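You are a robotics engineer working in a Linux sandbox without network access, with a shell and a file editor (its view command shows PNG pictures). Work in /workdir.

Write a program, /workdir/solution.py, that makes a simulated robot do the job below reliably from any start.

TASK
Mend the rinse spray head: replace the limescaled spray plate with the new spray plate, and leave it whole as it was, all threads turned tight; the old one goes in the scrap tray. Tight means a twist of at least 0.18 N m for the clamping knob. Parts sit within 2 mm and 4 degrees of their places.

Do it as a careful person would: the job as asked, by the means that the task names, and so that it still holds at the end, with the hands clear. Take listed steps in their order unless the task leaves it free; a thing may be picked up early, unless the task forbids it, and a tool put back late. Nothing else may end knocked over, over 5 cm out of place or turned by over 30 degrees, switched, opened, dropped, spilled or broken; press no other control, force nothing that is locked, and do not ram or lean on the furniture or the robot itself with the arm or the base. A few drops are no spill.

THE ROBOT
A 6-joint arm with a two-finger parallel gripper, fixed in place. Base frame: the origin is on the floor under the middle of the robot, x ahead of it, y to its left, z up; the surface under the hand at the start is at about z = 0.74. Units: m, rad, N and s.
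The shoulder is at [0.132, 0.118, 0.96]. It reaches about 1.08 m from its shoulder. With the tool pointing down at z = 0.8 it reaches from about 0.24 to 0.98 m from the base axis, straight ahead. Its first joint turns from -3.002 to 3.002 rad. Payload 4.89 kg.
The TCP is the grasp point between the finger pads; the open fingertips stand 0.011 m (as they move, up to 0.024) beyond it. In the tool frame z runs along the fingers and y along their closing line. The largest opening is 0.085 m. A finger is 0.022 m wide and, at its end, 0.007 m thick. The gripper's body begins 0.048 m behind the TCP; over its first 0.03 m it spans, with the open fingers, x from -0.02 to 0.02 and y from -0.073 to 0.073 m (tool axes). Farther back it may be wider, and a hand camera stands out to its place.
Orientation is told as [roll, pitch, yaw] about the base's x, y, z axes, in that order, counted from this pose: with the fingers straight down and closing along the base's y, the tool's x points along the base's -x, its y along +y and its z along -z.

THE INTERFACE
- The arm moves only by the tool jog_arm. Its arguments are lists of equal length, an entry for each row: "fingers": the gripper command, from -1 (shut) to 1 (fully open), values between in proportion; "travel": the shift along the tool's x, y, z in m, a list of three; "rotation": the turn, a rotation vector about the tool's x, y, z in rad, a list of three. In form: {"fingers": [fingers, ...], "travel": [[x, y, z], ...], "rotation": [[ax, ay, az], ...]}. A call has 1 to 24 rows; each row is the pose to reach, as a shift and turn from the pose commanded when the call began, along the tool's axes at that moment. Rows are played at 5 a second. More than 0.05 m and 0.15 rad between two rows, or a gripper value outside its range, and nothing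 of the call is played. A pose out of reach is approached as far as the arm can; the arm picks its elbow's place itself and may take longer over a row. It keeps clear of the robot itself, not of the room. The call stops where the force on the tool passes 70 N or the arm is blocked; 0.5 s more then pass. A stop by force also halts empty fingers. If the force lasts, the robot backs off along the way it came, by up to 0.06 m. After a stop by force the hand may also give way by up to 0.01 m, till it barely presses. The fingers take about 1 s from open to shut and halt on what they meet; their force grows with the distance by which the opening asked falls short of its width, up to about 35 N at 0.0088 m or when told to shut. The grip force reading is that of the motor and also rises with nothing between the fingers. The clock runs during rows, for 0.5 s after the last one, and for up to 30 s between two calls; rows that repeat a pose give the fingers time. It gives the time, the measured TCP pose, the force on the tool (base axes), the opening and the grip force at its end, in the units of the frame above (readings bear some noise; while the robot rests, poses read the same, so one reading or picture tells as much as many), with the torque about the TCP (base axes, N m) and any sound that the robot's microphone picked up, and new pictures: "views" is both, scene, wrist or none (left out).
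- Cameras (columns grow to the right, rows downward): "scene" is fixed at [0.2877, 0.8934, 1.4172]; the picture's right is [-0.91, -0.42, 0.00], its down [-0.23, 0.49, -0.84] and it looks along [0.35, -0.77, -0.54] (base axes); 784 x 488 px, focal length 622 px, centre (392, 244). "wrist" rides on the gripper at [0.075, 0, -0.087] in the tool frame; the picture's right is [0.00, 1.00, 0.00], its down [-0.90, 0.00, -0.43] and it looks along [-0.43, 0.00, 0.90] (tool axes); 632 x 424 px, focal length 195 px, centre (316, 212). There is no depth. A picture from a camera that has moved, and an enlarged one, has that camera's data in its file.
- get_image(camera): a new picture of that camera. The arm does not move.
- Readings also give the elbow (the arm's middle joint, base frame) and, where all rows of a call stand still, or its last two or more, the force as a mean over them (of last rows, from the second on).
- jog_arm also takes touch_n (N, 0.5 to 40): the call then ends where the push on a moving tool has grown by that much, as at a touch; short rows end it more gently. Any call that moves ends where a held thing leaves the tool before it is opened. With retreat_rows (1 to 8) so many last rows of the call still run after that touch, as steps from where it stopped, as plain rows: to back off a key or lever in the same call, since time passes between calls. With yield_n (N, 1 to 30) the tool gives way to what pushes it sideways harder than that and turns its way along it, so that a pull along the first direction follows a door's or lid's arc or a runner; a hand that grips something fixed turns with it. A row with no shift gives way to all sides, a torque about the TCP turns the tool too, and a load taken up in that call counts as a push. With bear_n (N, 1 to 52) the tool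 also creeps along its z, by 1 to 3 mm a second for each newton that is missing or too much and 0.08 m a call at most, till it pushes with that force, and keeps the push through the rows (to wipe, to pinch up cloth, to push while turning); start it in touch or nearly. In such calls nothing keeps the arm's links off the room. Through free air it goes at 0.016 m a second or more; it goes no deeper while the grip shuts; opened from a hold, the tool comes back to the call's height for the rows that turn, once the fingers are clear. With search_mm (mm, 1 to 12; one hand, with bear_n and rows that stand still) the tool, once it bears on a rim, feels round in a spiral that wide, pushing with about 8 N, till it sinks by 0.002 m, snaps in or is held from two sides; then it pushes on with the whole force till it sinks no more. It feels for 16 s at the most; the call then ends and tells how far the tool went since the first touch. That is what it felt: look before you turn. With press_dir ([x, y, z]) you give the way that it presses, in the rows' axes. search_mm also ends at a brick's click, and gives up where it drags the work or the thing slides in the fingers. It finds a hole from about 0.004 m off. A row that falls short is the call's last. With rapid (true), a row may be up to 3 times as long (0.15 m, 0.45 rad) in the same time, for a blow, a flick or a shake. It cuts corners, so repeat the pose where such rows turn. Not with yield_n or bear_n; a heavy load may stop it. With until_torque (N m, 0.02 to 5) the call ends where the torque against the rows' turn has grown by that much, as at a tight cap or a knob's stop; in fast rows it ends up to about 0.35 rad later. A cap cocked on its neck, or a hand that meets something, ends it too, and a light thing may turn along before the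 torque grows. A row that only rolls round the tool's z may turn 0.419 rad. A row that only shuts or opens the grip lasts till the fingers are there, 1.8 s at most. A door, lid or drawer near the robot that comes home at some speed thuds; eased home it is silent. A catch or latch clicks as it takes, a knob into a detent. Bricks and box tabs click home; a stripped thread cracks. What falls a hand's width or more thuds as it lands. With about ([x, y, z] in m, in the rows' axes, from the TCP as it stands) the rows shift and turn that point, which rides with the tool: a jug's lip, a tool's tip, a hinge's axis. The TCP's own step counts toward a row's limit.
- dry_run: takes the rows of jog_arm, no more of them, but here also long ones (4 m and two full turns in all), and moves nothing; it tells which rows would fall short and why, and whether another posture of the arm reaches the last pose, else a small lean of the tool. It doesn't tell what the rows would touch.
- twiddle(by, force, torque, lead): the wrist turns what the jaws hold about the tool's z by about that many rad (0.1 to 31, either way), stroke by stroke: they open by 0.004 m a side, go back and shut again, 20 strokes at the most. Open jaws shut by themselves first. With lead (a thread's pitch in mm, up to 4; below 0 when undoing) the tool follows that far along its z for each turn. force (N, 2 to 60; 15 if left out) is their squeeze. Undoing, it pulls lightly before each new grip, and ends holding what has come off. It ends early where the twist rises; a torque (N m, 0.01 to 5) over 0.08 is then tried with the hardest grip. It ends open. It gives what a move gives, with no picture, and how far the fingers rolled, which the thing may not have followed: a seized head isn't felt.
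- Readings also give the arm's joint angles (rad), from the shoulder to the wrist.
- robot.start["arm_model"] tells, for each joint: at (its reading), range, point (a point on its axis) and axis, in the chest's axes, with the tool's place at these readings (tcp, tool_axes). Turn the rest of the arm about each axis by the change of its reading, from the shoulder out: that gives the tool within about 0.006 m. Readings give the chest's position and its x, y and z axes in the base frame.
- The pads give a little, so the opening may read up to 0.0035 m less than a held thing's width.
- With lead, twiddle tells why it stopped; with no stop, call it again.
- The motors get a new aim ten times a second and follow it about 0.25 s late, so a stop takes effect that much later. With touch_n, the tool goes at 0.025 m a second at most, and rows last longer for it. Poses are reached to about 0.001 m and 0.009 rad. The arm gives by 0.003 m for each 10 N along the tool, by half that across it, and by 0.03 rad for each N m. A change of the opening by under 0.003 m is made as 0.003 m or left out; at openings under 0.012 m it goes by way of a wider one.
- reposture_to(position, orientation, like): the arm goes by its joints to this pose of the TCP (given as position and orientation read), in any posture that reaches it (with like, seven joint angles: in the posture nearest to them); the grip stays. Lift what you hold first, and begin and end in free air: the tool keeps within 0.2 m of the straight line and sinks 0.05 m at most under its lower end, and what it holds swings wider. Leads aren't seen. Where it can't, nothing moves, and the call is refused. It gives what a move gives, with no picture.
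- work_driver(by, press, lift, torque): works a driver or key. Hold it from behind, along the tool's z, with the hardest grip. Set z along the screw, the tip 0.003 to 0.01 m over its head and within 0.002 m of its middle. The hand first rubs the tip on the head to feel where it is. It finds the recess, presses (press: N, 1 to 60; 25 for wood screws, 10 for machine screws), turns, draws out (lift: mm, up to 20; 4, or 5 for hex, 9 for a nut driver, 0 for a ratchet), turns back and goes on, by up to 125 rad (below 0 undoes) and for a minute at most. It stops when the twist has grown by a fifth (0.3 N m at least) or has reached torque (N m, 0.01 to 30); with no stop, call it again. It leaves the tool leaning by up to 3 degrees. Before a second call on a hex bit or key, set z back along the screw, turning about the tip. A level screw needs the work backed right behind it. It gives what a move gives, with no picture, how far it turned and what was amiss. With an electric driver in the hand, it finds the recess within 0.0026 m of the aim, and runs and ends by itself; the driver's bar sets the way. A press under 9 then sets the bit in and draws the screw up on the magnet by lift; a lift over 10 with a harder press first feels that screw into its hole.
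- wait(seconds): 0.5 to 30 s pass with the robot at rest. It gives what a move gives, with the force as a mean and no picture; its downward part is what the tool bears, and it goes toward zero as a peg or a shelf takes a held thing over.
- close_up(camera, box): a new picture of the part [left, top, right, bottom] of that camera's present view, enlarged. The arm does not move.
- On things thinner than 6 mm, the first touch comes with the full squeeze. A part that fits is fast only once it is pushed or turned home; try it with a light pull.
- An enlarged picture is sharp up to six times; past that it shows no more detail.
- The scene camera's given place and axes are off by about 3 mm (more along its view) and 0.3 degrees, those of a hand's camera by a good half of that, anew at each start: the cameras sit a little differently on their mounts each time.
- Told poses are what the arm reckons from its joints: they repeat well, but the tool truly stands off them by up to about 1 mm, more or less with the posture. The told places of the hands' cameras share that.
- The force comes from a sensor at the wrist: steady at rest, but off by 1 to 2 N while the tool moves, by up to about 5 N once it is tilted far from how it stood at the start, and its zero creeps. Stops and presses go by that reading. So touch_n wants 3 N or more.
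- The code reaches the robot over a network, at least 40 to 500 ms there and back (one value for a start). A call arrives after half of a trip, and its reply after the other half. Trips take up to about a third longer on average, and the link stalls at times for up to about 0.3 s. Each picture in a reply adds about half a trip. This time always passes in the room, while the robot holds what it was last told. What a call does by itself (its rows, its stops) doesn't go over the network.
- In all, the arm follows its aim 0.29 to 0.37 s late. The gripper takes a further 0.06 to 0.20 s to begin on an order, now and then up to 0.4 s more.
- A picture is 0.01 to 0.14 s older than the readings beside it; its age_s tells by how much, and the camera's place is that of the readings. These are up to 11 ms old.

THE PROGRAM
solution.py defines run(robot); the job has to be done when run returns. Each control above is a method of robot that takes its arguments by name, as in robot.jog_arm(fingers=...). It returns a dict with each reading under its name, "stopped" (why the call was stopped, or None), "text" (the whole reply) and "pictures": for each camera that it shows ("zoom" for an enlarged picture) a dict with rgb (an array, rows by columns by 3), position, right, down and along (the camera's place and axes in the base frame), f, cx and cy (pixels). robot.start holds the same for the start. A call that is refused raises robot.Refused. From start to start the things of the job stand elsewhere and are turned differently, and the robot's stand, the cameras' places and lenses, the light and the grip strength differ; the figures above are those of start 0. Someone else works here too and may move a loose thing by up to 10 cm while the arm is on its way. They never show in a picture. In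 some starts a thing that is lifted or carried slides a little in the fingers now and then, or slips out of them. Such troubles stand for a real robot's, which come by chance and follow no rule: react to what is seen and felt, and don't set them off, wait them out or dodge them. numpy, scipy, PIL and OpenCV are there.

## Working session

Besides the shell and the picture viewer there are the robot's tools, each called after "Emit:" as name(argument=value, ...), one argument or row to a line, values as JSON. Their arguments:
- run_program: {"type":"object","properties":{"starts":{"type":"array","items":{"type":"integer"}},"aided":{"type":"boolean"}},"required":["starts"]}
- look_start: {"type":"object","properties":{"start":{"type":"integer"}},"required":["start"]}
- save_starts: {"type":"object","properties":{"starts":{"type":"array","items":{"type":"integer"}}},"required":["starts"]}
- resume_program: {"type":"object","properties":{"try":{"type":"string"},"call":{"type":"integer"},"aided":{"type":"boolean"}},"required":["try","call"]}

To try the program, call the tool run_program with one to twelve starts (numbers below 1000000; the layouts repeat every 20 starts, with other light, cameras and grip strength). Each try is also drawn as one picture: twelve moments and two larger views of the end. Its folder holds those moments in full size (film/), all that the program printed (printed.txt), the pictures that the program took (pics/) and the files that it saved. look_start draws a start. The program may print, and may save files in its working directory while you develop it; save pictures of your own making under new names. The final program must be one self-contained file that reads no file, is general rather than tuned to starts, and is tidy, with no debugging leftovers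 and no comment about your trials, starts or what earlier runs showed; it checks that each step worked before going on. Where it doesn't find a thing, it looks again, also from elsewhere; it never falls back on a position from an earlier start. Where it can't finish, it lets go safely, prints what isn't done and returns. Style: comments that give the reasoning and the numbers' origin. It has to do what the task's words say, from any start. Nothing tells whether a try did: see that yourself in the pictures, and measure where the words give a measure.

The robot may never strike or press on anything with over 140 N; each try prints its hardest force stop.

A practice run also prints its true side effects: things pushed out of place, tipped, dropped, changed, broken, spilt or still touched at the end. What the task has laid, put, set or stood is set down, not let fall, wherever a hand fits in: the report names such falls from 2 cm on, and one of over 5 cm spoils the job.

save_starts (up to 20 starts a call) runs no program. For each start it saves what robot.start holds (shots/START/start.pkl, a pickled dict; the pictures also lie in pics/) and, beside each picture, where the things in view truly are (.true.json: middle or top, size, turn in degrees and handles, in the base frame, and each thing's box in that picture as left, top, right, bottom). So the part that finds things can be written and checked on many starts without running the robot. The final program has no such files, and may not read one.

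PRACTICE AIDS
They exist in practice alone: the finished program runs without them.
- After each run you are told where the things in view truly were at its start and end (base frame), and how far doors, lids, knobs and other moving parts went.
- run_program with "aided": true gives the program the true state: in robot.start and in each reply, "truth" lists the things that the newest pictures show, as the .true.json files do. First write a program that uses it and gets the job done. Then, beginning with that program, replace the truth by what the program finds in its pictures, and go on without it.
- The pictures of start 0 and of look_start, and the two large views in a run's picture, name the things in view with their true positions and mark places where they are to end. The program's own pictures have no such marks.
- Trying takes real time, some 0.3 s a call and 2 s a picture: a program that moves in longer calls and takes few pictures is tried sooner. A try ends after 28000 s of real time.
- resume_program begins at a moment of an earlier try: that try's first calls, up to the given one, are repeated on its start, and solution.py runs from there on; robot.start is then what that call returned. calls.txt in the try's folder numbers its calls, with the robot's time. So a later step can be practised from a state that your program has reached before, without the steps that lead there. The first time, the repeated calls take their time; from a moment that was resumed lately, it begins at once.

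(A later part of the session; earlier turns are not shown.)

Emit:
run_program(
  starts=[120,121,122,123,124,125,126,127,128,129,134,135],
  aided=true,
)

```text
start 120: the program ran to its end; ended at 454 s after 238 calls; force stops 0; side effects: none; picture: runs/023_start120/film.png
truly, at the start (base frame, m): new spray plate middle [0.511, 0.362, 0.748], turned -74.0 degrees; spray guard middle [0.595, 0.305, 0.866], turned -90.0 degrees; clamping knob middle [0.595, 0.305, 0.887], turned -90.0 degrees; limescaled spray plate middle [0.595, 0.305, 0.863], turned -90.0 degrees; scrap tray top [0.743, 0.29, 0.744], turned 88.0 degrees
truly, at the end (base frame, m): new spray plate middle [0.595, 0.305, 0.863], turned -90.0 degrees; spray guard middle [0.594, 0.305, 0.866], turned -90.0 degrees; clamping knob middle [0.595, 0.305, 0.887], turned -52.0 degrees; limescaled spray plate middle [0.743, 0.29, 0.752], turned -101.0 degrees; scrap tray top [0.743, 0.29, 0.744], turned 88.0 degrees; spray head leaflet middle [0.929, 0.309, 0.873], turned -90.0 degrees; scrap tray middle [0.743, 0.29, 0.752], turned 88.0 degrees
235 The spray head is mended.

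start 121: the program ran to its end; ended at 472 s after 241 calls; force stops 0; side effects: none; picture: runs/023_start121/film.png
truly, at the start (base frame, m): new spray plate middle [0.506, -0.573, 0.748], turned 77.0 degrees; spray guard middle [0.395, -0.595, 0.866], turned -90.0 degrees; clamping knob middle [0.395, -0.595, 0.887], turned -90.0 degrees; limescaled spray plate middle [0.395, -0.595, 0.863], turned -90.0 degrees; scrap tray top [0.47, -0.434, 0.744], turned -88.0 degrees; scrap tray middle [0.47, -0.434, 0.752], turned -88.0 degrees
truly, at the end (base frame, m): new spray plate middle [0.395, -0.595, 0.863], turned 30.0 degrees; spray guard middle [0.395, -0.595, 0.866], turned -90.0 degrees; clamping knob middle [0.395, -0.595, 0.887], turned -41.0 degrees; limescaled spray plate middle [0.47, -0.434, 0.752], turned -82.0 degrees; scrap tray top [0.47, -0.434, 0.744], turned -88.0 degrees; spray head leaflet middle [0.714, -0.595, 0.873], turned -90.0 degrees; scrap tray middle [0.47, -0.434, 0.752], turned -88.0 degrees
238 The spray head is mended.

start 122: the program ran to its end; ended at 423 s after 237 calls; force stops 0; side effects: none; picture: runs/023_start122/film.png
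truly, at the start (base frame, m): new spray plate middle [0.68, 0.308, 0.748], turned 26.0 degrees; spray guard middle [0.545, 0.305, 0.866], turned -90.0 degrees; clamping knob middle [0.545, 0.305, 0.887], turned -90.0 degrees; limescaled spray plate middle [0.545, 0.305, 0.863], turned -90.0 degrees; scrap tray top [0.637, 0.431, 0.744], turned -95.0 degrees
truly, at the end (base frame, m): new spray plate middle [0.546, 0.305, 0.863], turned 30.0 degrees; spray guard middle [0.546, 0.305, 0.866], turned -89.0 degrees; clamping knob middle [0.545, 0.305, 0.887], turned -43.0 degrees; limescaled spray plate middle [0.638, 0.432, 0.752], turned -87.0 degrees; scrap tray top [0.637, 0.431, 0.744], turned -95.0 degrees; scrap tray middle [0.637, 0.431, 0.752], turned -95.0 degrees; spray head leaflet middle [0.88, 0.306, 0.873], turned -90.0 degrees
234 The spray head is mended.

start 123: the program ran to its end; ended at 419 s after 233 calls; force stops 0; side effects: none; picture: runs/023_start123/film.png
truly, at the start (base frame, m): new spray plate middle [0.236, -0.723, 0.748], turned -61.0 degrees; spray guard middle [0.405, -0.595, 0.866], turned 180.0 degrees; clamping knob middle [0.405, -0.595, 0.887], turned 180.0 degrees; limescaled spray plate middle [0.405, -0.595, 0.863], turned 180.0 degrees; scrap tray top [0.369, -0.723, 0.744], turned 67.0 degrees
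truly, at the end (base frame, m): new spray plate middle [0.404, -0.595, 0.863], turned -60.0 degrees; spray guard middle [0.405, -0.595, 0.866], turned -178.0 degrees; clamping knob middle [0.405, -0.595, 0.887], turned -126.0 degrees; limescaled spray plate middle [0.368, -0.723, 0.752], turned 171.0 degrees; scrap tray top [0.369, -0.723, 0.744], turned 67.0 degrees; spray head leaflet middle [0.405, -0.914, 0.873], turned 180.0 degrees; scrap tray middle [0.369, -0.723, 0.752], turned 67.0 degrees
230 The spray head is mended.

start 124: the program ran to its end; ended at 517 s after 268 calls; force stops 0; side effects: none; picture: runs/023_start124/film.png
truly, at the start (base frame, m): new spray plate middle [0.636, -0.644, 0.748], turned 31.0 degrees; spray guard middle [0.495, -0.595, 0.866], turned -90.0 degrees; clamping knob middle [0.495, -0.595, 0.887], turned -90.0 degrees; limescaled spray plate middle [0.495, -0.595, 0.863], turned -90.0 degrees; scrap tray top [0.526, -0.471, 0.744], turned -96.0 degrees
truly, at the end (base frame, m): new spray plate middle [0.495, -0.595, 0.863], turned 30.0 degrees; spray guard middle [0.495, -0.595, 0.866], turned -90.0 degrees; clamping knob middle [0.495, -0.595, 0.887], turned -43.0 degrees; limescaled spray plate middle [0.527, -0.471, 0.752], turned -80.0 degrees; scrap tray top [0.526, -0.471, 0.744], turned -96.0 degrees; scrap tray middle [0.526, -0.471, 0.752], turned -96.0 degrees; spray head leaflet middle [0.819, -0.592, 0.873], turned -91.0 degrees
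175 Setback: the clamping knob is not in line with the wrist.
265 The spray head is mended.

start 125: the program ran to its end; ended at 587 s after 300 calls; force stops 0; side effects: none; picture: runs/023_start125/film.png
truly, at the start (base frame, m): new spray plate middle [0.545, 0.059, 0.748], turned -174.0 degrees; spray guard middle [0.595, 0.155, 0.866], turned -90.0 degrees; clamping knob middle [0.595, 0.155, 0.887], turned -90.0 degrees; limescaled spray plate middle [0.595, 0.155, 0.863], turned -90.0 degrees; scrap tray top [0.728, 0.135, 0.744], turned -68.0 degrees; scrap tray middle [0.728, 0.135, 0.752], turned -68.0 degrees
truly, at the end (base frame, m): new spray plate middle [0.595, 0.155, 0.863], turned 149.0 degrees; spray guard middle [0.595, 0.156, 0.866], turned -90.0 degrees; clamping knob middle [0.595, 0.155, 0.887], turned -37.0 degrees; limescaled spray plate middle [0.733, 0.136, 0.752], turned 58.0 degrees; scrap tray top [0.732, 0.135, 0.744], turned -68.0 degrees; spray head leaflet middle [0.943, 0.159, 0.873], turned -90.0 degrees; scrap tray middle [0.732, 0.135, 0.752], turned -68.0 degrees
128 Setback: the limescaled spray plate does not stand where it was put.
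143 Setback: there is no room to put down the limescaled spray plate.
144 Setback: there is no room to put down the limescaled spray plate.
154 Setback: the arm fell short of its aim.
297 The spray head is mended.

start 126: the program ran to its end; ended at 501 s after 237 calls; force stops 0; side effects: none; picture: runs/023_start126/film.png
truly, at the start (base frame, m): new spray plate middle [0.635, -0.524, 0.748], turned -114.0 degrees; spray guard middle [0.417, -0.495, 0.866], turned -45.0 degrees; clamping knob middle [0.417, -0.495, 0.887], turned -45.0 degrees; limescaled spray plate middle [0.417, -0.495, 0.863], turned -45.0 degrees; scrap tray top [0.477, -0.409, 0.744], turned -115.0 degrees
truly, at the end (base frame, m): new spray plate middle [0.417, -0.495, 0.863], turned -105.0 degrees; spray guard middle [0.417, -0.495, 0.866], turned -45.0 degrees; clamping knob middle [0.417, -0.495, 0.887], turned 18.0 degrees; limescaled spray plate middle [0.476, -0.409, 0.752], turned -58.0 degrees; scrap tray top [0.477, -0.409, 0.744], turned -115.0 degrees; spray head leaflet middle [0.626, -0.284, 0.873], turned -46.0 degrees; scrap tray middle [0.477, -0.409, 0.752], turned -115.0 degrees
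234 The spray head is mended.

start 127: the program ran to its end; ended at 424 s after 238 calls; force stops 0; side effects: none; picture: runs/023_start127/film.png
truly, at the start (base frame, m): new spray plate middle [0.552, 0.091, 0.748], turned -128.0 degrees; spray guard middle [0.545, 0.205, 0.866], turned -90.0 degrees; clamping knob middle [0.545, 0.205, 0.887], turned -90.0 degrees; limescaled spray plate middle [0.545, 0.205, 0.863], turned -90.0 degrees; scrap tray top [0.662, 0.251, 0.744], turned -78.0 degrees; scrap tray middle [0.662, 0.251, 0.752], turned -78.0 degrees; spray head leaflet middle [0.864, 0.205, 0.873], turned -90.0 degrees
truly, at the end (base frame, m): new spray plate middle [0.545, 0.205, 0.863], turned -90.0 degrees; spray guard middle [0.545, 0.205, 0.866], turned -89.0 degrees; clamping knob middle [0.545, 0.205, 0.887], turned -41.0 degrees; limescaled spray plate middle [0.663, 0.251, 0.752], turned -111.0 degrees; scrap tray top [0.662, 0.251, 0.744], turned -78.0 degrees; spray head leaflet middle [0.864, 0.205, 0.873], turned -90.0 degrees; scrap tray middle [0.662, 0.251, 0.752], turned -78.0 degrees
235 The spray head is mended.

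start 128: the program ran to its end; ended at 462 s after 251 calls; force stops 0; side effects: none; picture: runs/023_start128/film.png
truly, at the start (base frame, m): new spray plate middle [0.715, 0.294, 0.748], turned 5.0 degrees; spray guard middle [0.545, 0.305, 0.866], turned -90.0 degrees; clamping knob middle [0.545, 0.305, 0.887], turned -90.0 degrees; limescaled spray plate middle [0.545, 0.305, 0.863], turned -90.0 degrees; scrap tray top [0.589, 0.423, 0.744], turned -98.0 degrees; small burner cap middle [0.528, -0.21, 0.747], turned -90.0 degrees; pan support middle [0.695, -0.12, 0.771], turned -110.0 degrees; large burner head middle [0.528, -0.3, 0.753], turned -20.0 degrees
truly, at the end (base frame, m): new spray plate middle [0.545, 0.305, 0.863], turned 30.0 degrees; spray guard middle [0.545, 0.305, 0.866], turned -90.0 degrees; clamping knob middle [0.545, 0.305, 0.887], turned -48.0 degrees; limescaled spray plate middle [0.59, 0.424, 0.752], turned -86.0 degrees; scrap tray top [0.589, 0.423, 0.744], turned -98.0 degrees; scrap tray middle [0.589, 0.423, 0.752], turned -98.0 degrees; spray head leaflet middle [0.864, 0.305, 0.873], turned -90.0 degrees
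152 Setback: the spray guard is no longer where it was seen.
248 The spray head is mended.

start 129: the program ran to its end; ended at 487 s after 247 calls; force stops 0; side effects: none; picture: runs/023_start129/film.png
truly, at the start (base frame, m): new spray plate middle [0.574, 0.09, 0.748], turned -104.0 degrees; spray guard middle [0.545, 0.205, 0.866], turned -90.0 degrees; clamping knob middle [0.545, 0.205, 0.887], turned -90.0 degrees; limescaled spray plate middle [0.545, 0.205, 0.863], turned -90.0 degrees; scrap tray top [0.636, 0.339, 0.744], turned -83.0 degrees; pan support middle [0.695, -0.22, 0.771], turned -110.0 degrees; small burner cap middle [0.528, -0.31, 0.747], turned -90.0 degrees; spray head leaflet middle [0.866, 0.202, 0.873], turned -90.0 degrees
truly, at the end (base frame, m): new spray plate middle [0.545, 0.205, 0.863], turned -90.0 degrees; spray guard middle [0.545, 0.205, 0.866], turned -90.0 degrees; clamping knob middle [0.545, 0.205, 0.887], turned -84.0 degrees; limescaled spray plate middle [0.637, 0.34, 0.752], turned -80.0 degrees; scrap tray top [0.636, 0.339, 0.744], turned -83.0 degrees; spray head leaflet middle [0.866, 0.202, 0.873], turned -90.0 degrees; scrap tray middle [0.636, 0.339, 0.752], turned -83.0 degrees
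244 The spray head is mended.

start 134: the program ran to its end; ended at 676 s after 306 calls; force stops 0; side effects: none; picture: runs/023_start134/film.png
truly, at the start (base frame, m): new spray plate middle [0.327, -0.805, 0.748], turned -177.0 degrees; spray guard middle [0.355, -0.645, 0.866], turned 180.0 degrees; clamping knob middle [0.355, -0.645, 0.887], turned 180.0 degrees; limescaled spray plate middle [0.355, -0.645, 0.863], turned 180.0 degrees; scrap tray top [0.458, -0.765, 0.744], turned -177.0 degrees
truly, at the end (base frame, m): new spray plate middle [0.354, -0.645, 0.863], turned -180.0 degrees; spray guard middle [0.355, -0.645, 0.866], turned -180.0 degrees; clamping knob middle [0.355, -0.645, 0.887], turned -115.0 degrees; limescaled spray plate middle [0.458, -0.765, 0.752], turned 179.0 degrees; scrap tray top [0.458, -0.765, 0.744], turned -177.0 degrees; scrap tray middle [0.458, -0.765, 0.752], turned -177.0 degrees; spray head leaflet middle [0.355, -0.964, 0.873], turned 180.0 degrees
203 Setback: the clamping knob binds before it is down.
303 The spray head is mended.

start 135: the program ran to its end; ended at 467 s after 256 calls; force stops 0; side effects: none; picture: runs/023_start135/film.png
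truly, at the start (base frame, m): new spray plate middle [0.361, -0.694, 0.748], turned 66.0 degrees; spray guard middle [0.505, -0.595, 0.866], turned 180.0 degrees; clamping knob middle [0.505, -0.595, 0.887], turned 180.0 degrees; limescaled spray plate middle [0.505, -0.595, 0.863], turned 180.0 degrees; scrap tray top [0.505, -0.738, 0.744], turned 163.0 degrees
truly, at the end (base frame, m): new spray plate middle [0.505, -0.595, 0.863], turned 60.0 degrees; spray guard middle [0.505, -0.596, 0.866], turned -179.0 degrees; clamping knob middle [0.505, -0.595, 0.887], turned -140.0 degrees; limescaled spray plate middle [0.504, -0.738, 0.752], turned 179.0 degrees; scrap tray top [0.505, -0.738, 0.744], turned 163.0 degrees; spray head leaflet middle [0.501, -0.929, 0.873], turned -179.0 degrees; scrap tray middle [0.505, -0.738, 0.752], turned 163.0 degrees
110 Setback: the limescaled spray plate has slipped out of the fingers.
253 The spray head is mended.
```

```bash
cd /workdir && python rep.py f 023_start125 | awk '$1>=108 && $1<=215 || ($1==">>" || $1=="plan") && $2>=108 && $2<=215' | cut -c1-200; python rep.py c 023_start125 118 160 | cut -c1-260
```

```text
   plan 108 limes [0.   0.   0.02 1.  ]
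111 find/inspect/measure limescal fit q=0.90 err [ 0.3  0.6 -0.6] tilt 0.1/0 spin 0 inhand [ 0.3 -0.9 90.3]
111 find/inspect/measure limescal fallen q=0.70 err [ 0.2  0.5 11.2] tilt 175.4/0 spin 0 inhand [ 0.9 -0.9 86.1]
   plan 111 limes [0.   0.   0.02 5.  ]
113 pick/grasp/measure limescal fit q=0.90 err [ 0.4  0.4 -1.3] tilt 0.9/0 spin 0 inhand [ 0.1 -1.1 70.2]
118 scrap/set_down/measure_grip limescal fit q=1.00 err [ 0.8  0.4 -0.1] tilt 0.4/0 spin 0 inhand [ 0.7 -0.1 31.3]
   plan 118 limes [ 0.4   -0.009  0.013  1.   ]
122 scrap/set_down/measure_grip limescal fit q=1.00 err [ 0.3  0.8 -0.9] tilt 0.4/0 spin 0 inhand [ 0.5  0.1 31.2]
128 scrap/set_down/measure limescal fit q=0.83 err [-0.7  0.5 -0.2] tilt 0.1/0 spin 0 inhand [ -2.4  -0.7 200.9]
   >> 128 Setback: the limescaled spray plate does not stand where it was put.
   plan 132 limes [0.4   0.    0.016 1.   ]
135 find/inspect/measure limescal fit q=0.47 err [-1.8 -0.1  4.1] tilt 0.3/0 spin 0 inhand [ -0.2   0.  206.1]
135 find/inspect/measure limescal fallen q=0.73 err [-0.   0.7  8. ] tilt 178.9/0 spin 0 inhand [  1.3   0.6 194. ]
   >> 135 The limescaled spray plate lies tilted by 179 degrees; setting it up.
   plan 135 limes [-1.4    0.4    0.004 11.   ]
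138 pick/grasp/measure limescal fit q=0.92 err [ 5.9 -0.1  9.3] tilt 179.7/0 spin 0 inhand [18.5  0.6 49.9]
143 park/set_down/measure_grip limescal fit q=0.51 err [ 6.6 -2.1  6.4] tilt 173.2/0 spin 0 inhand [ 4.1 -1.5 15.8]
143 park/set_down/measure_grip limescal fallen q=0.73 err [ 17.3   0.3 -22.9] tilt 82.4/0 spin 0 inhand [10.4  0.  -1.9]
   plan 143 limes [-1.4   -0.8   -0.015  1.   ]
   plan 143 limes [-2.   -0.8  -0.01  1.  ]
   plan 143 limes [-1.6   -0.8   -0.014  1.   ]
   plan 143 limes [-2.6  -0.8  -0.01  1.  ]
   plan 143 limes [-1.6   -0.8   -0.009  1.   ]
   plan 143 limes [-1.4   -0.8   -0.002  1.   ]
   plan 143 limes [-1.8   -0.8   -0.006  1.   ]
   plan 143 limes [ 1.6  -0.8  -0.01  1.  ]
   plan 143 limes [ 1.2   -0.8   -0.006  1.   ]
   plan 143 limes [ 1.6   -0.8   -0.007  1.   ]
   >> 143 Setback: there is no room to put down the limescaled spray plate.
144 park/set_down/measure_grip limescal fit q=0.60 err [ 17.2  -0.4 -23. ] tilt 81.7/0 spin 0 inhand [10.4 -0.4 -2. ]
   plan 144 limes [-1.4   -0.8   -0.015  1.   ]
   plan 144 limes [-2.   -0.8  -0.01  1.  ]
   plan 144 limes [-1.6   -0.8   -0.014  1.   ]
   plan 144 limes [-2.6  -0.8  -0.01  1.  ]
   plan 144 limes [-1.6   -0.8   -0.009  1.   ]
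   plan 144 limes [-1.4   -0.8   -0.002  1.   ]
   plan 144 limes [-1.8   -0.8   -0.006  1.   ]
   plan 144 limes [ 1.6  -0.8  -0.01  1.  ]
   plan 144 limes [ 1.2   -0.8   -0.006  1.   ]
   plan 144 limes [ 1.6   -0.8   -0.007  1.   ]
   >> 144 Setback: there is no room to put down the limescaled spray plate.
145 park/set_down/measure_grip limescal fit q=0.53 err [ 18.1  -1.1 -24. ] tilt 83.2/0 spin 0 inhand [11.2 -0.8 -3.1]
145 park/set_down/measure_grip limescal fallen q=0.56 err [  6.7  -0.8 -13.2] tilt 89.3/0 spin 0 inhand [14.1 -1.4  0.7]
   plan 145 limes [-0.2    0.7    0.001  1.   ]
   plan 145 limes [-1.2   0.7   0.01  1.  ]
   plan 145 limes [1.8   0.7   0.007 1.   ]
   plan 145 limes [0.4   0.7   0.014 1.   ]
   plan 145 limes [1.2   0.7   0.004 1.   ]
   plan 145 limes [1.8   0.7   0.016 1.   ]
   plan 145 limes [-0.2    0.7    0.016  1.   ]
   plan 145 limes [0.2   0.7   0.018 1.   ]
   plan 145 limes [0.    0.7   0.013 1.   ]
   plan 145 limes [0.2  0.7  0.01 1.  ]
149 park/set_down/measure_grip limescal fit q=0.50 err [  7.4   0.6 -16.6] tilt 70.0/17 spin 0 inhand [16.2 -0.4 -2.3]
149 park/set_down/measure_grip limescal fallen q=0.54 err [  4.8   0.5 -12. ] tilt 73.0/17 spin 0 inhand [13.5 -0.4  1.9]
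   >> 154 Setback: the arm fell short of its aim.
   plan 158 limes [0.2   0.    0.014 1.   ]
161 find/inspect/measure limescal fit q=0.99 err [-0.1  0.7 -0.2] tilt 0.1/0 spin 0 inhand [-22.2   4.7 205.4]
161 find/inspect/measure limescal fallen q=0.75 err [0.6 0.6 9.3] tilt 179.3/0 spin 0 inhand [-21.5   4.7 198.9]
   plan 161 limes [0.   0.   0.02 5.  ]
164 pick/grasp/measure limescal fit q=1.00 err [ 0.1  1.2 -1. ] tilt 0.3/0 spin 0 inhand [ 0.7  0.6 70.1]
169 scrap/set_down/measure_grip limescal fit q=0.97 err [ 0.9  1.  -0.7] tilt 0.3/0 spin 0 inhand [ 0.4  0.1 30.7]
   plan 169 limes [ 0.4   -0.001  0.017  1.   ]
173 scrap/set_down/measure_grip limescal fit q=1.00 err [ 0.6  0.8 -0.7] tilt 0.1/0 spin 0 inhand [ 0.5 -0.  30.7]
179 scrap/set_down/measure limescal fit q=0.86 err [-0.6 -0.1 -0.2] tilt 0.0/0 spin 0 inhand [ -0.5  -0.7 201.3]
   plan 183 new s [0.4   0.    0.019 1.   ]
186 find/inspect/measure new spra fit q=1.00 err [ 0.3 -0.2  0.2] tilt 0.0/0 spin -30 inhand [ -0.2  -0.7 205.7]
186 find/inspect/measure new spra fallen q=0.69 err [ 2.5 -0.  -0.6] tilt 165.9/0 spin 21 inhand [  0.1  -0.6 189.1]
   plan 186 new s [0.4   0.    0.019 5.   ]
189 pick/grasp/measure new spra fit q=1.00 err [ 0.1  0.2 -0.7] tilt 0.3/0 spin -30 inhand [-0.4  0.  70.3]
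194 mount/thread_on/measure_grip new spra fit q=0.94 err [ 0.5  0.4 -0.1] tilt 0.3/0 spin -30 inhand [ 0.1  0.  31.3]
196 mount/thread_on/measure_grip new spra fit q=0.94 err [0.2 0.3 0.1] tilt 0.4/0 spin 30 inhand [-0.1  0.2 31.4]
201 mount/check_seat/measure new spra fit q=0.81 err [ 0.4 -0.  -0.7] tilt 0.2/0 spin -29 inhand [-1.2  0.  90.2]
   plan 201 spray [0.    0.    0.017 1.   ]
204 find/inspect/measure spray gu fit q=0.64 err [0.1 0.7 0.4] tilt 0.2/0 spin -0 inhand [ -1.3   0.8 205.3]
204 find/inspect/measure spray gu fallen q=0.45 err [ 0.8  0.6 -4.6] tilt 177.3/0 spin -52 inhand [ -1.1   0.5 174.3]
   plan 204 spray [0.    0.    0.017 5.   ]
207 pick/grasp/measure spray gu fit q=0.94 err [0.5 0.8 0.1] tilt 0.1/0 spin 0 inhand [ 0.3  0.1 66. ]
212 mount/thread_on/measure_grip spray gu fit q=0.91 err [-0.3  0.3 -0.1] tilt 0.7/0 spin 0 inhand [-0.2  0.  26.4]
214 mount/thread_on/measure_grip spray gu fit q=0.94 err [0.3 1.  0.2] tilt 0.7/1 spin 0 inhand [ 0.  -0.1 26.4]
118 close set_down/measure_grip 239.4 [0.595, 0.1554, 0.9454] [-0.2, 0.0, -0.2] 0.02 0.018 j7 0.002   
119 jog_a carry_to/travel 242.3 [0.7297, 0.137, 0.9457] [-0.5, -0.3, -0.8] 0.0 0.018 j7 -0.396   
120 jog_a carry_to/travel 244.4 [0.7301, 0.1368, 0.8351] [-0.1, 0.5, 0.1] 0.04 0.018 j7 -0.398   
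121 get_i set_down/look_around 244.4 [0.7301, 0.1368, 0.8351] [-0.1, 0.5, 0.1] 0.04 0.018 j7 -0.398   
122 close set_down/measure_grip 244.4 [0.7301, 0.1368, 0.8351] [-0.1, 0.5, 0.1] 0.04 0.018 j7 -0.398   
123 jog_a scrap/set_down 246.6 [0.7294, 0.136, 0.8051] [0.2, 0.1, -0.1] 0.04 0.018 j7 -0.398   
124 jog_a scrap/set_down 249.9 [0.7296, 0.1363, 0.7757] [0.5, 0.3, 1.4] 0.04 0.018 j7 -0.398 {'touch_n': 4} stopped in row 13: the force on the tool changed by as much as was asked; the commanded pose now lie 
125 jog_a set_down/release 251.6 [0.7296, 0.1363, 0.7757] [0.0, 0.2, 0.6] 0.04 0.0299 j7 -0.398   
126 jog_a release/withdraw 254.4 [0.7291, 0.1363, 0.9451] [-0.5, 0.1, 0.0] 0.02 0.0299 j7 -0.398   
127 get_i set_down/look_around 254.4 [0.7291, 0.1363, 0.9451] [-0.5, 0.1, 0.0] 0.02 0.0299 j7 -0.398   
128 close set_down/measure 254.4 [0.7291, 0.1363, 0.9451] [-0.5, 0.1, 0.0] 0.02 0.0299 j7 -0.398   
129 jog_a recover 257.2 [0.7291, 0.1363, 0.9456] [-0.3, -0.1, -0.1] 0.02 0.0449 j7 -0.398   
130 jog_a recover 258.3 [0.7291, 0.1363, 0.9456] [-0.4, 0.0, -0.3] 0.02 0.0449 j7 -0.398   
131 jog_a hover/travel 259.9 [0.8096, 0.1393, 0.9996] [-0.4, 0.2, 0.5] 0.01 0.0449 j7 0.0   
132 get_i find_tray/look_around 259.9 [0.8096, 0.1393, 0.9996] [-0.4, 0.2, 0.5] 0.01 0.0449 j7 0.0   
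133 jog_a hover/travel 262.0 [0.7291, 0.136, 0.946] [-0.2, -0.6, 0.9] 0.05 0.0299 j7 -0.4   
134 get_i inspect/look_around 262.0 [0.7291, 0.136, 0.946] [-0.2, -0.6, 0.9] 0.05 0.0299 j7 -0.4   
135 close inspect/measure 262.0 [0.7291, 0.136, 0.946] [-0.2, -0.6, 0.9] 0.05 0.0299 j7 -0.4   
136 jog_a grasp/travel 269.0 [0.7278, 0.1395, 0.9453] [1.2, -0.7, 0.7] -0.06 0.0607 j7 1.541   
137 jog_a grasp/travel 270.7 [0.7276, 0.1391, 0.8023] [0.7, -0.9, 0.7] 0.0 0.0607 j7 1.543   
138 close grasp/measure 270.7 [0.7276, 0.1391, 0.8023] [0.7, -0.9, 0.7] 0.0 0.0607 j7 1.543   
139 jog_a pick/grasp 272.4 [0.7286, 0.1407, 0.7968] [1.0, -1.0, 1.0] -0.04 0.0607 j7 1.545   
140 jog_a pick/grasp 275.5 [0.7279, 0.1405, 0.7663] [0.6, -1.2, 1.2] -0.01 0.0607 j7 1.543 {'touch_n': 4}  
141 jog_a pick/grasp 277.2 [0.7282, 0.1404, 0.7681] [0.3, -0.9, 3.7] -0.02 0.0475 j7 1.543   
142 jog_a hold/withdraw 281.1 [0.728, 0.1405, 0.9456] [0.5, -1.2, 0.0] -0.02 0.0475 j7 1.543   
143 close set_down/measure_grip 281.1 [0.728, 0.1405, 0.9456] [0.5, -1.2, 0.0] -0.02 0.0475 j7 1.543   
144 close set_down/measure_grip 281.1 [0.728, 0.1405, 0.9456] [0.5, -1.2, 0.0] -0.02 0.0475 j7 1.543   
145 close set_down/measure_grip 281.1 [0.728, 0.1405, 0.9456] [0.5, -1.2, 0.0] -0.02 0.0475 j7 1.543   
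146 jog_a carry_to/travel 293.6 [0.6417, 0.0267, 0.9462] [-1.1, 0.2, -0.7] 0.04 0.0475 j7 -0.421   
147 jog_a carry_to/travel 295.7 [0.642, 0.0269, 0.8329] [-0.7, 0.4, -1.5] 0.02 0.0475 j7 -0.419   
148 get_i set_down/look_around 295.7 [0.642, 0.0269, 0.8329] [-0.7, 0.4, -1.5] 0.02 0.0475 j7 -0.419   
149 close set_down/measure_grip 295.7 [0.642, 0.0269, 0.8329] [-0.7, 0.4, -1.5] 0.02 0.0475 j7 -0.419   
150 jog_a park/set_down 299.7 [0.6421, 0.0267, 0.8026] [-0.1, -0.1, -0.7] 0.07 0.0475 j7 -0.419   
151 jog_a park/set_down 303.6 [0.6423, 0.0261, 0.7684] [-1.1, 0.3, -0.1] 0.03 0.0473 j7 -0.421 {'touch_n': 4} stopped in row 13: the force on the tool changed by as much as was asked; the commanded pose now lie 
152 jog_a park/set_down 308.5 [0.6262, 0.0218, 0.7632] [7.3, 4.1, 20.0] -0.13 0.0473 j7 -0.44 {'bear_n': 20, 'press_dir': [0.6457460821575246, -0.0007635520958263441, 0.7635518413090241]}  
153 jog_a set_down/release 310.9 [0.6261, 0.0218, 0.7632] [-1.0, 0.7, -0.6] -0.01 0.0612 j7 -0.44   
154 jog_a release/withdraw 313.8 [0.627, 0.023, 0.9371] [-0.7, 0.2, -1.1] 0.0 0.0612 j7 -0.44   
155 jog_a recover 315.5 [0.6271, 0.0229, 0.9372] [-0.8, 0.3, -1.0] -0.01 0.0763 j7 -0.44   
156 jog_a recover 316.6 [0.6269, 0.0229, 0.9453] [-0.7, -0.1, -1.1] 0.05 0.0763 j7 -0.44   
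157 jog_a hover/travel 318.9 [0.8105, 0.1398, 0.9995] [-0.6, -0.2, -0.3] 0.04 0.0763 j7 0.0   
158 get_i find_tray/look_around 318.9 [0.8105, 0.1398, 0.9995] [-0.6, -0.2, -0.3] 0.04 0.0763 j7 0.0   
159 jog_a hover/travel 321.6 [0.6163, 0.0185, 0.9456] [0.2, 0.2, 0.0] 0.02 0.0304 j7 -0.202   
160 get_i inspect/look_around 321.6 [0.6163, 0.0185, 0.9456] [0.2, 0.2, 0.0] 0.02 0.0304 j7 -0.202   
```

```bash
cd /workdir && python rep.py c 023_start134 178 215 | cut -c1-330; python rep.py f 023_start124 | awk '$1>=160 && $1<=200 || ($1==">>" || $1=="plan") && $2>=160 && $2<=200' | cut -c1-200
```

```text
178 jog_a start_thread/knob_is_free 379.9 [0.3552, -0.6462, 0.9136] [-1.3, -0.8, -0.2] -0.03 0.0281 j7 2.801 {'touch_n': 4} stopped in row 5: the force on the tool changed by as much as was asked; the commanded pose now lies 
179 jog_a screw_on/grip_knob 381.7 [0.3552, -0.6462, 0.9136] [-0.3, -0.2, 0.5] -0.01 0.0396 j7 2.801   
180 jog_a screw_on/grip_knob 385.5 [0.3551, -0.6462, 0.9137] [-0.5, 0.5, 0.7] 0.0 0.0396 j7 -2.8   
181 jog_a screw_on/grip_knob 386.8 [0.3547, -0.6454, 0.9121] [-0.7, 0.2, 0.5] 0.01 0.0396 j7 -2.8   
182 jog_a screw_on/grip_knob 388.8 [0.3549, -0.6453, 0.9122] [-0.2, 0.0, 1.3] -0.03 0.0276 j7 -2.798   
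183 jog_a bring:clamp/screw_on 394.4 [0.3548, -0.6452, 0.9112] [-0.6, 1.3, 0.6] -0.04 0.0271 j7 2.801 {'until_torque': 0.08}  
184 jog_a screw_on/grip_knob 397.0 [0.3546, -0.6452, 0.9121] [0.0, 0.4, 0.4] -0.02 0.0401 j7 2.801   
185 jog_a screw_on/grip_knob 400.9 [0.3543, -0.6453, 0.912] [-0.5, 0.0, 0.7] -0.01 0.0401 j7 -2.805   
186 jog_a screw_on/grip_knob 402.1 [0.3545, -0.6453, 0.9111] [-0.2, 0.5, 0.6] -0.01 0.0401 j7 -2.803   
187 jog_a screw_on/grip_knob 404.1 [0.3548, -0.6454, 0.9112] [0.8, 0.1, 1.0] 0.01 0.0276 j7 -2.803   
188 jog_a bring:clamp/screw_on 409.2 [0.3547, -0.6455, 0.9104] [-0.1, 0.8, 0.4] 0.03 0.0276 j7 2.796 {'until_torque': 0.08}  
189 jog_a screw_on/grip_knob 410.8 [0.3545, -0.6454, 0.9112] [-0.4, -0.3, 0.1] -0.02 0.0403 j7 2.796   
190 jog_a screw_on/grip_knob 414.6 [0.3544, -0.6454, 0.9111] [-1.0, 0.4, 0.1] -0.01 0.0403 j7 -2.796   
191 jog_a screw_on/grip_knob 415.8 [0.3546, -0.6453, 0.9102] [-0.9, 0.6, 0.1] 0.0 0.0403 j7 -2.796   
192 jog_a screw_on/grip_knob 417.7 [0.3546, -0.6453, 0.9103] [-0.8, 0.8, 0.5] 0.01 0.0281 j7 -2.796   
193 jog_a bring:clamp/screw_on 422.7 [0.3546, -0.6453, 0.9093] [-0.9, 0.6, 0.7] 0.01 0.0281 j7 2.803 {'until_torque': 0.08}  
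194 jog_a screw_on/grip_knob 424.4 [0.3547, -0.6453, 0.9104] [-0.6, 0.6, 0.3] -0.02 0.0396 j7 2.805   
195 jog_a screw_on/grip_knob 428.2 [0.3546, -0.6455, 0.9105] [-0.7, 0.0, 0.3] 0.0 0.0396 j7 -2.801   
196 jog_a screw_on/grip_knob 429.5 [0.3547, -0.6456, 0.9094] [-1.1, 0.4, 0.4] -0.01 0.0396 j7 -2.8   
197 jog_a screw_on/grip_knob 431.7 [0.3548, -0.6456, 0.9095] [-0.3, 0.4, 0.8] -0.02 0.0276 j7 -2.8   
198 jog_a bring:clamp/screw_on 437.1 [0.3549, -0.6456, 0.9086] [-0.4, 1.3, 0.6] -0.01 0.0276 j7 2.574 {'until_torque': 0.08} stopped in row 14: the torque grew by the amount asked; the commanded pose is now the measured one 
199 jog_a bring:clamp/screw_on 439.0 [0.3549, -0.6456, 0.9086] [-0.5, 0.6, 0.5] 0.0 0.0403 j7 2.562   
200 jog_a screw_on/withdraw 440.2 [0.3546, -0.6452, 0.9458] [-0.4, 0.7, 0.1] -0.02 0.0403 j7 2.562   
201 jog_a feel_top/travel 445.3 [0.3548, -0.6454, 0.9427] [-0.8, 0.0, 0.8] 0.0 0.0 j7 -0.01   
202 jog_a screw_on/feel_top 448.1 [0.3548, -0.6456, 0.9218] [-0.3, 0.4, 1.0] 0.01 0.0 j7 -0.01 {'touch_n': 4} stopped in row 10: the force on the tool changed by as much as was asked; the commanded pose now lie 
203 jog_a screw_on/feel_top 449.3 [0.3548, -0.6458, 0.9335] [-0.8, 0.3, -0.1] -0.02 0.0 j7 -0.01   
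204 jog_a recover 451.3 [0.3548, -0.6457, 0.9336] [-0.9, 0.5, -0.3] -0.02 0.0329 j7 -0.01   
205 jog_a recover 452.5 [0.3546, -0.6454, 0.9457] [-0.6, 0.2, 0.1] -0.01 0.0329 j7 -0.01   
206 jog_a feel_top/travel 454.5 [0.3547, -0.6454, 0.9422] [-0.5, 0.7, 1.0] 0.0 0.0 j7 0.005   
207 jog_a take/feel_top 457.3 [0.3547, -0.6459, 0.9216] [-0.1, 0.6, 1.1] -0.02 0.0 j7 0.005 {'touch_n': 4} stopped in row 10: the force on the tool changed by as much as was asked; the commanded pose now lie 
208 jog_a take/feel_top 458.5 [0.3548, -0.6456, 0.9335] [-0.4, 0.5, 0.1] -0.01 0.0 j7 0.002   
209 jog_a unscrew/grip_knob 460.6 [0.3548, -0.6455, 0.9336] [-0.5, 0.3, 0.3] -0.01 0.0401 j7 0.002   
210 jog_a unscrew/grip_knob 462.9 [0.3547, -0.6456, 0.9336] [-0.4, 0.6, 0.1] -0.02 0.0401 j7 2.8   
211 jog_a unscrew/grip_knob 465.0 [0.3544, -0.645, 0.9083] [0.0, 0.0, 1.0] 0.0 0.0401 j7 2.798   
212 jog_a unscrew/grip_knob 466.8 [0.3543, -0.645, 0.9085] [-0.4, -0.6, 1.1] -0.02 0.0276 j7 2.8   
213 jog_a take/unscrew 470.6 [0.3547, -0.645, 0.9095] [-0.9, 0.1, 2.8] -0.03 0.0276 j7 -2.801   
214 jog_a unscrew/knob_is_free 472.6 [0.3547, -0.645, 0.9095] [-0.7, 0.5, -0.5] 0.02 0.0276 j7 -2.8 {'touch_n': 4} stopped in row 5: the force on the tool changed by as much as was asked; the commanded pose now lies 
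215 jog_a unscrew/grip_knob 474.3 [0.3547, -0.645, 0.9095] [-0.5, 0.2, 0.1] 0.0 0.0403 j7 -2.8   
162 mount/check_seat/measure spray gu fit q=0.94 err [ 0.6 -0.3  0.3] tilt 0.3/0 spin -0 inhand [ 0.2 -0.1 92.7]
   plan 162 clamp [0.6  0.   0.02 1.  ]
165 find/inspect/measure clamping fit q=0.91 err [ 0.4  0.1 -0.4] tilt 0.5/0 spin 0 inhand [ -0.1  -0.1 205.8]
165 find/inspect/measure clamping fallen q=0.52 err [ 5.1  1.3 -4. ] tilt 94.9/0 spin 0 inhand [ 12.9   3.3 193. ]
   plan 165 clamp [0.6  0.   0.02 5.  ]
168 pick/grasp/measure clamping fit q=0.84 err [ 0.3  0.3 -1.2] tilt 0.7/0 spin 0 inhand [-0.8  0.  66.6]
173 start_thread/thread_on/measure_grip clamping fit q=0.89 err [-0.7  0.5  0.8] tilt 1.0/0 spin 0 inhand [-1.3  0.2 29. ]
175 start_thread/thread_on/measure_grip clamping fit q=0.83 err [-1.7  0.2  0.9] tilt 1.5/0 spin 0 inhand [-2.4  0.3 29.4]
   >> 175 Setback: the clamping knob is not in line with the wrist.
176 park/set_down/measure_grip clamping fit q=0.82 err [-1.3  0.3  0.4] tilt 1.6/0 spin 0 inhand [-2.   0.4 28.9]
   plan 176 clamp [0.   0.   0.02 1.  ]
   plan 176 clamp [0.   0.   0.02 1.  ]
   plan 176 clamp [0.   0.   0.02 1.  ]
   plan 176 clamp [0.   0.   0.02 1.  ]
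   plan 176 clamp [0.   0.   0.02 1.  ]
   plan 176 clamp [0.   0.   0.02 1.  ]
   plan 176 clamp [0.   0.   0.02 1.  ]
   plan 176 clamp [0.   0.   0.02 1.  ]
   plan 176 clamp [0.   0.   0.02 1.  ]
   plan 176 clamp [0.   0.   0.02 1.  ]
181 park/set_down/measure_grip clamping fit q=0.81 err [ 0.7 -0.2 -0.7] tilt 0.6/0 spin 0 inhand [-0.4 -0.2 28. ]
187 park/set_down/measure clamping fit q=0.90 err [ 0.6 -0.3 -0.4] tilt 0.0/0 spin 0 inhand [  0.7  -0.7 206. ]
   plan 187 clamp [0.   0.   0.02 1.  ]
190 find/inspect/measure clamping fit q=0.91 err [ 0.  -0.6 -0.5] tilt 0.5/0 spin 0 inhand [  0.6  -0.4 206. ]
190 find/inspect/measure clamping fallen q=0.51 err [ 5.3 -2.  -7.8] tilt 98.2/0 spin 0 inhand [ 14.1  -3.9 188.9]
   plan 190 clamp [0.   0.   0.02 5.  ]
193 pick/grasp/measure clamping fit q=0.88 err [ 0.3 -0.1 -1.1] tilt 0.7/0 spin 0 inhand [-0.9  0.5 67.4]
198 start_thread/thread_on/measure_grip clamping fit q=0.94 err [-0.2 -0.3  0.8] tilt 1.1/1 spin 0 inhand [-1.1 -0.3 28.2]
200 start_thread/thread_on/measure_grip clamping fit q=0.82 err [-0.6  0.4 -1. ] tilt 0.8/1 spin 0 inhand [-0.7  0.3 27.5]
```

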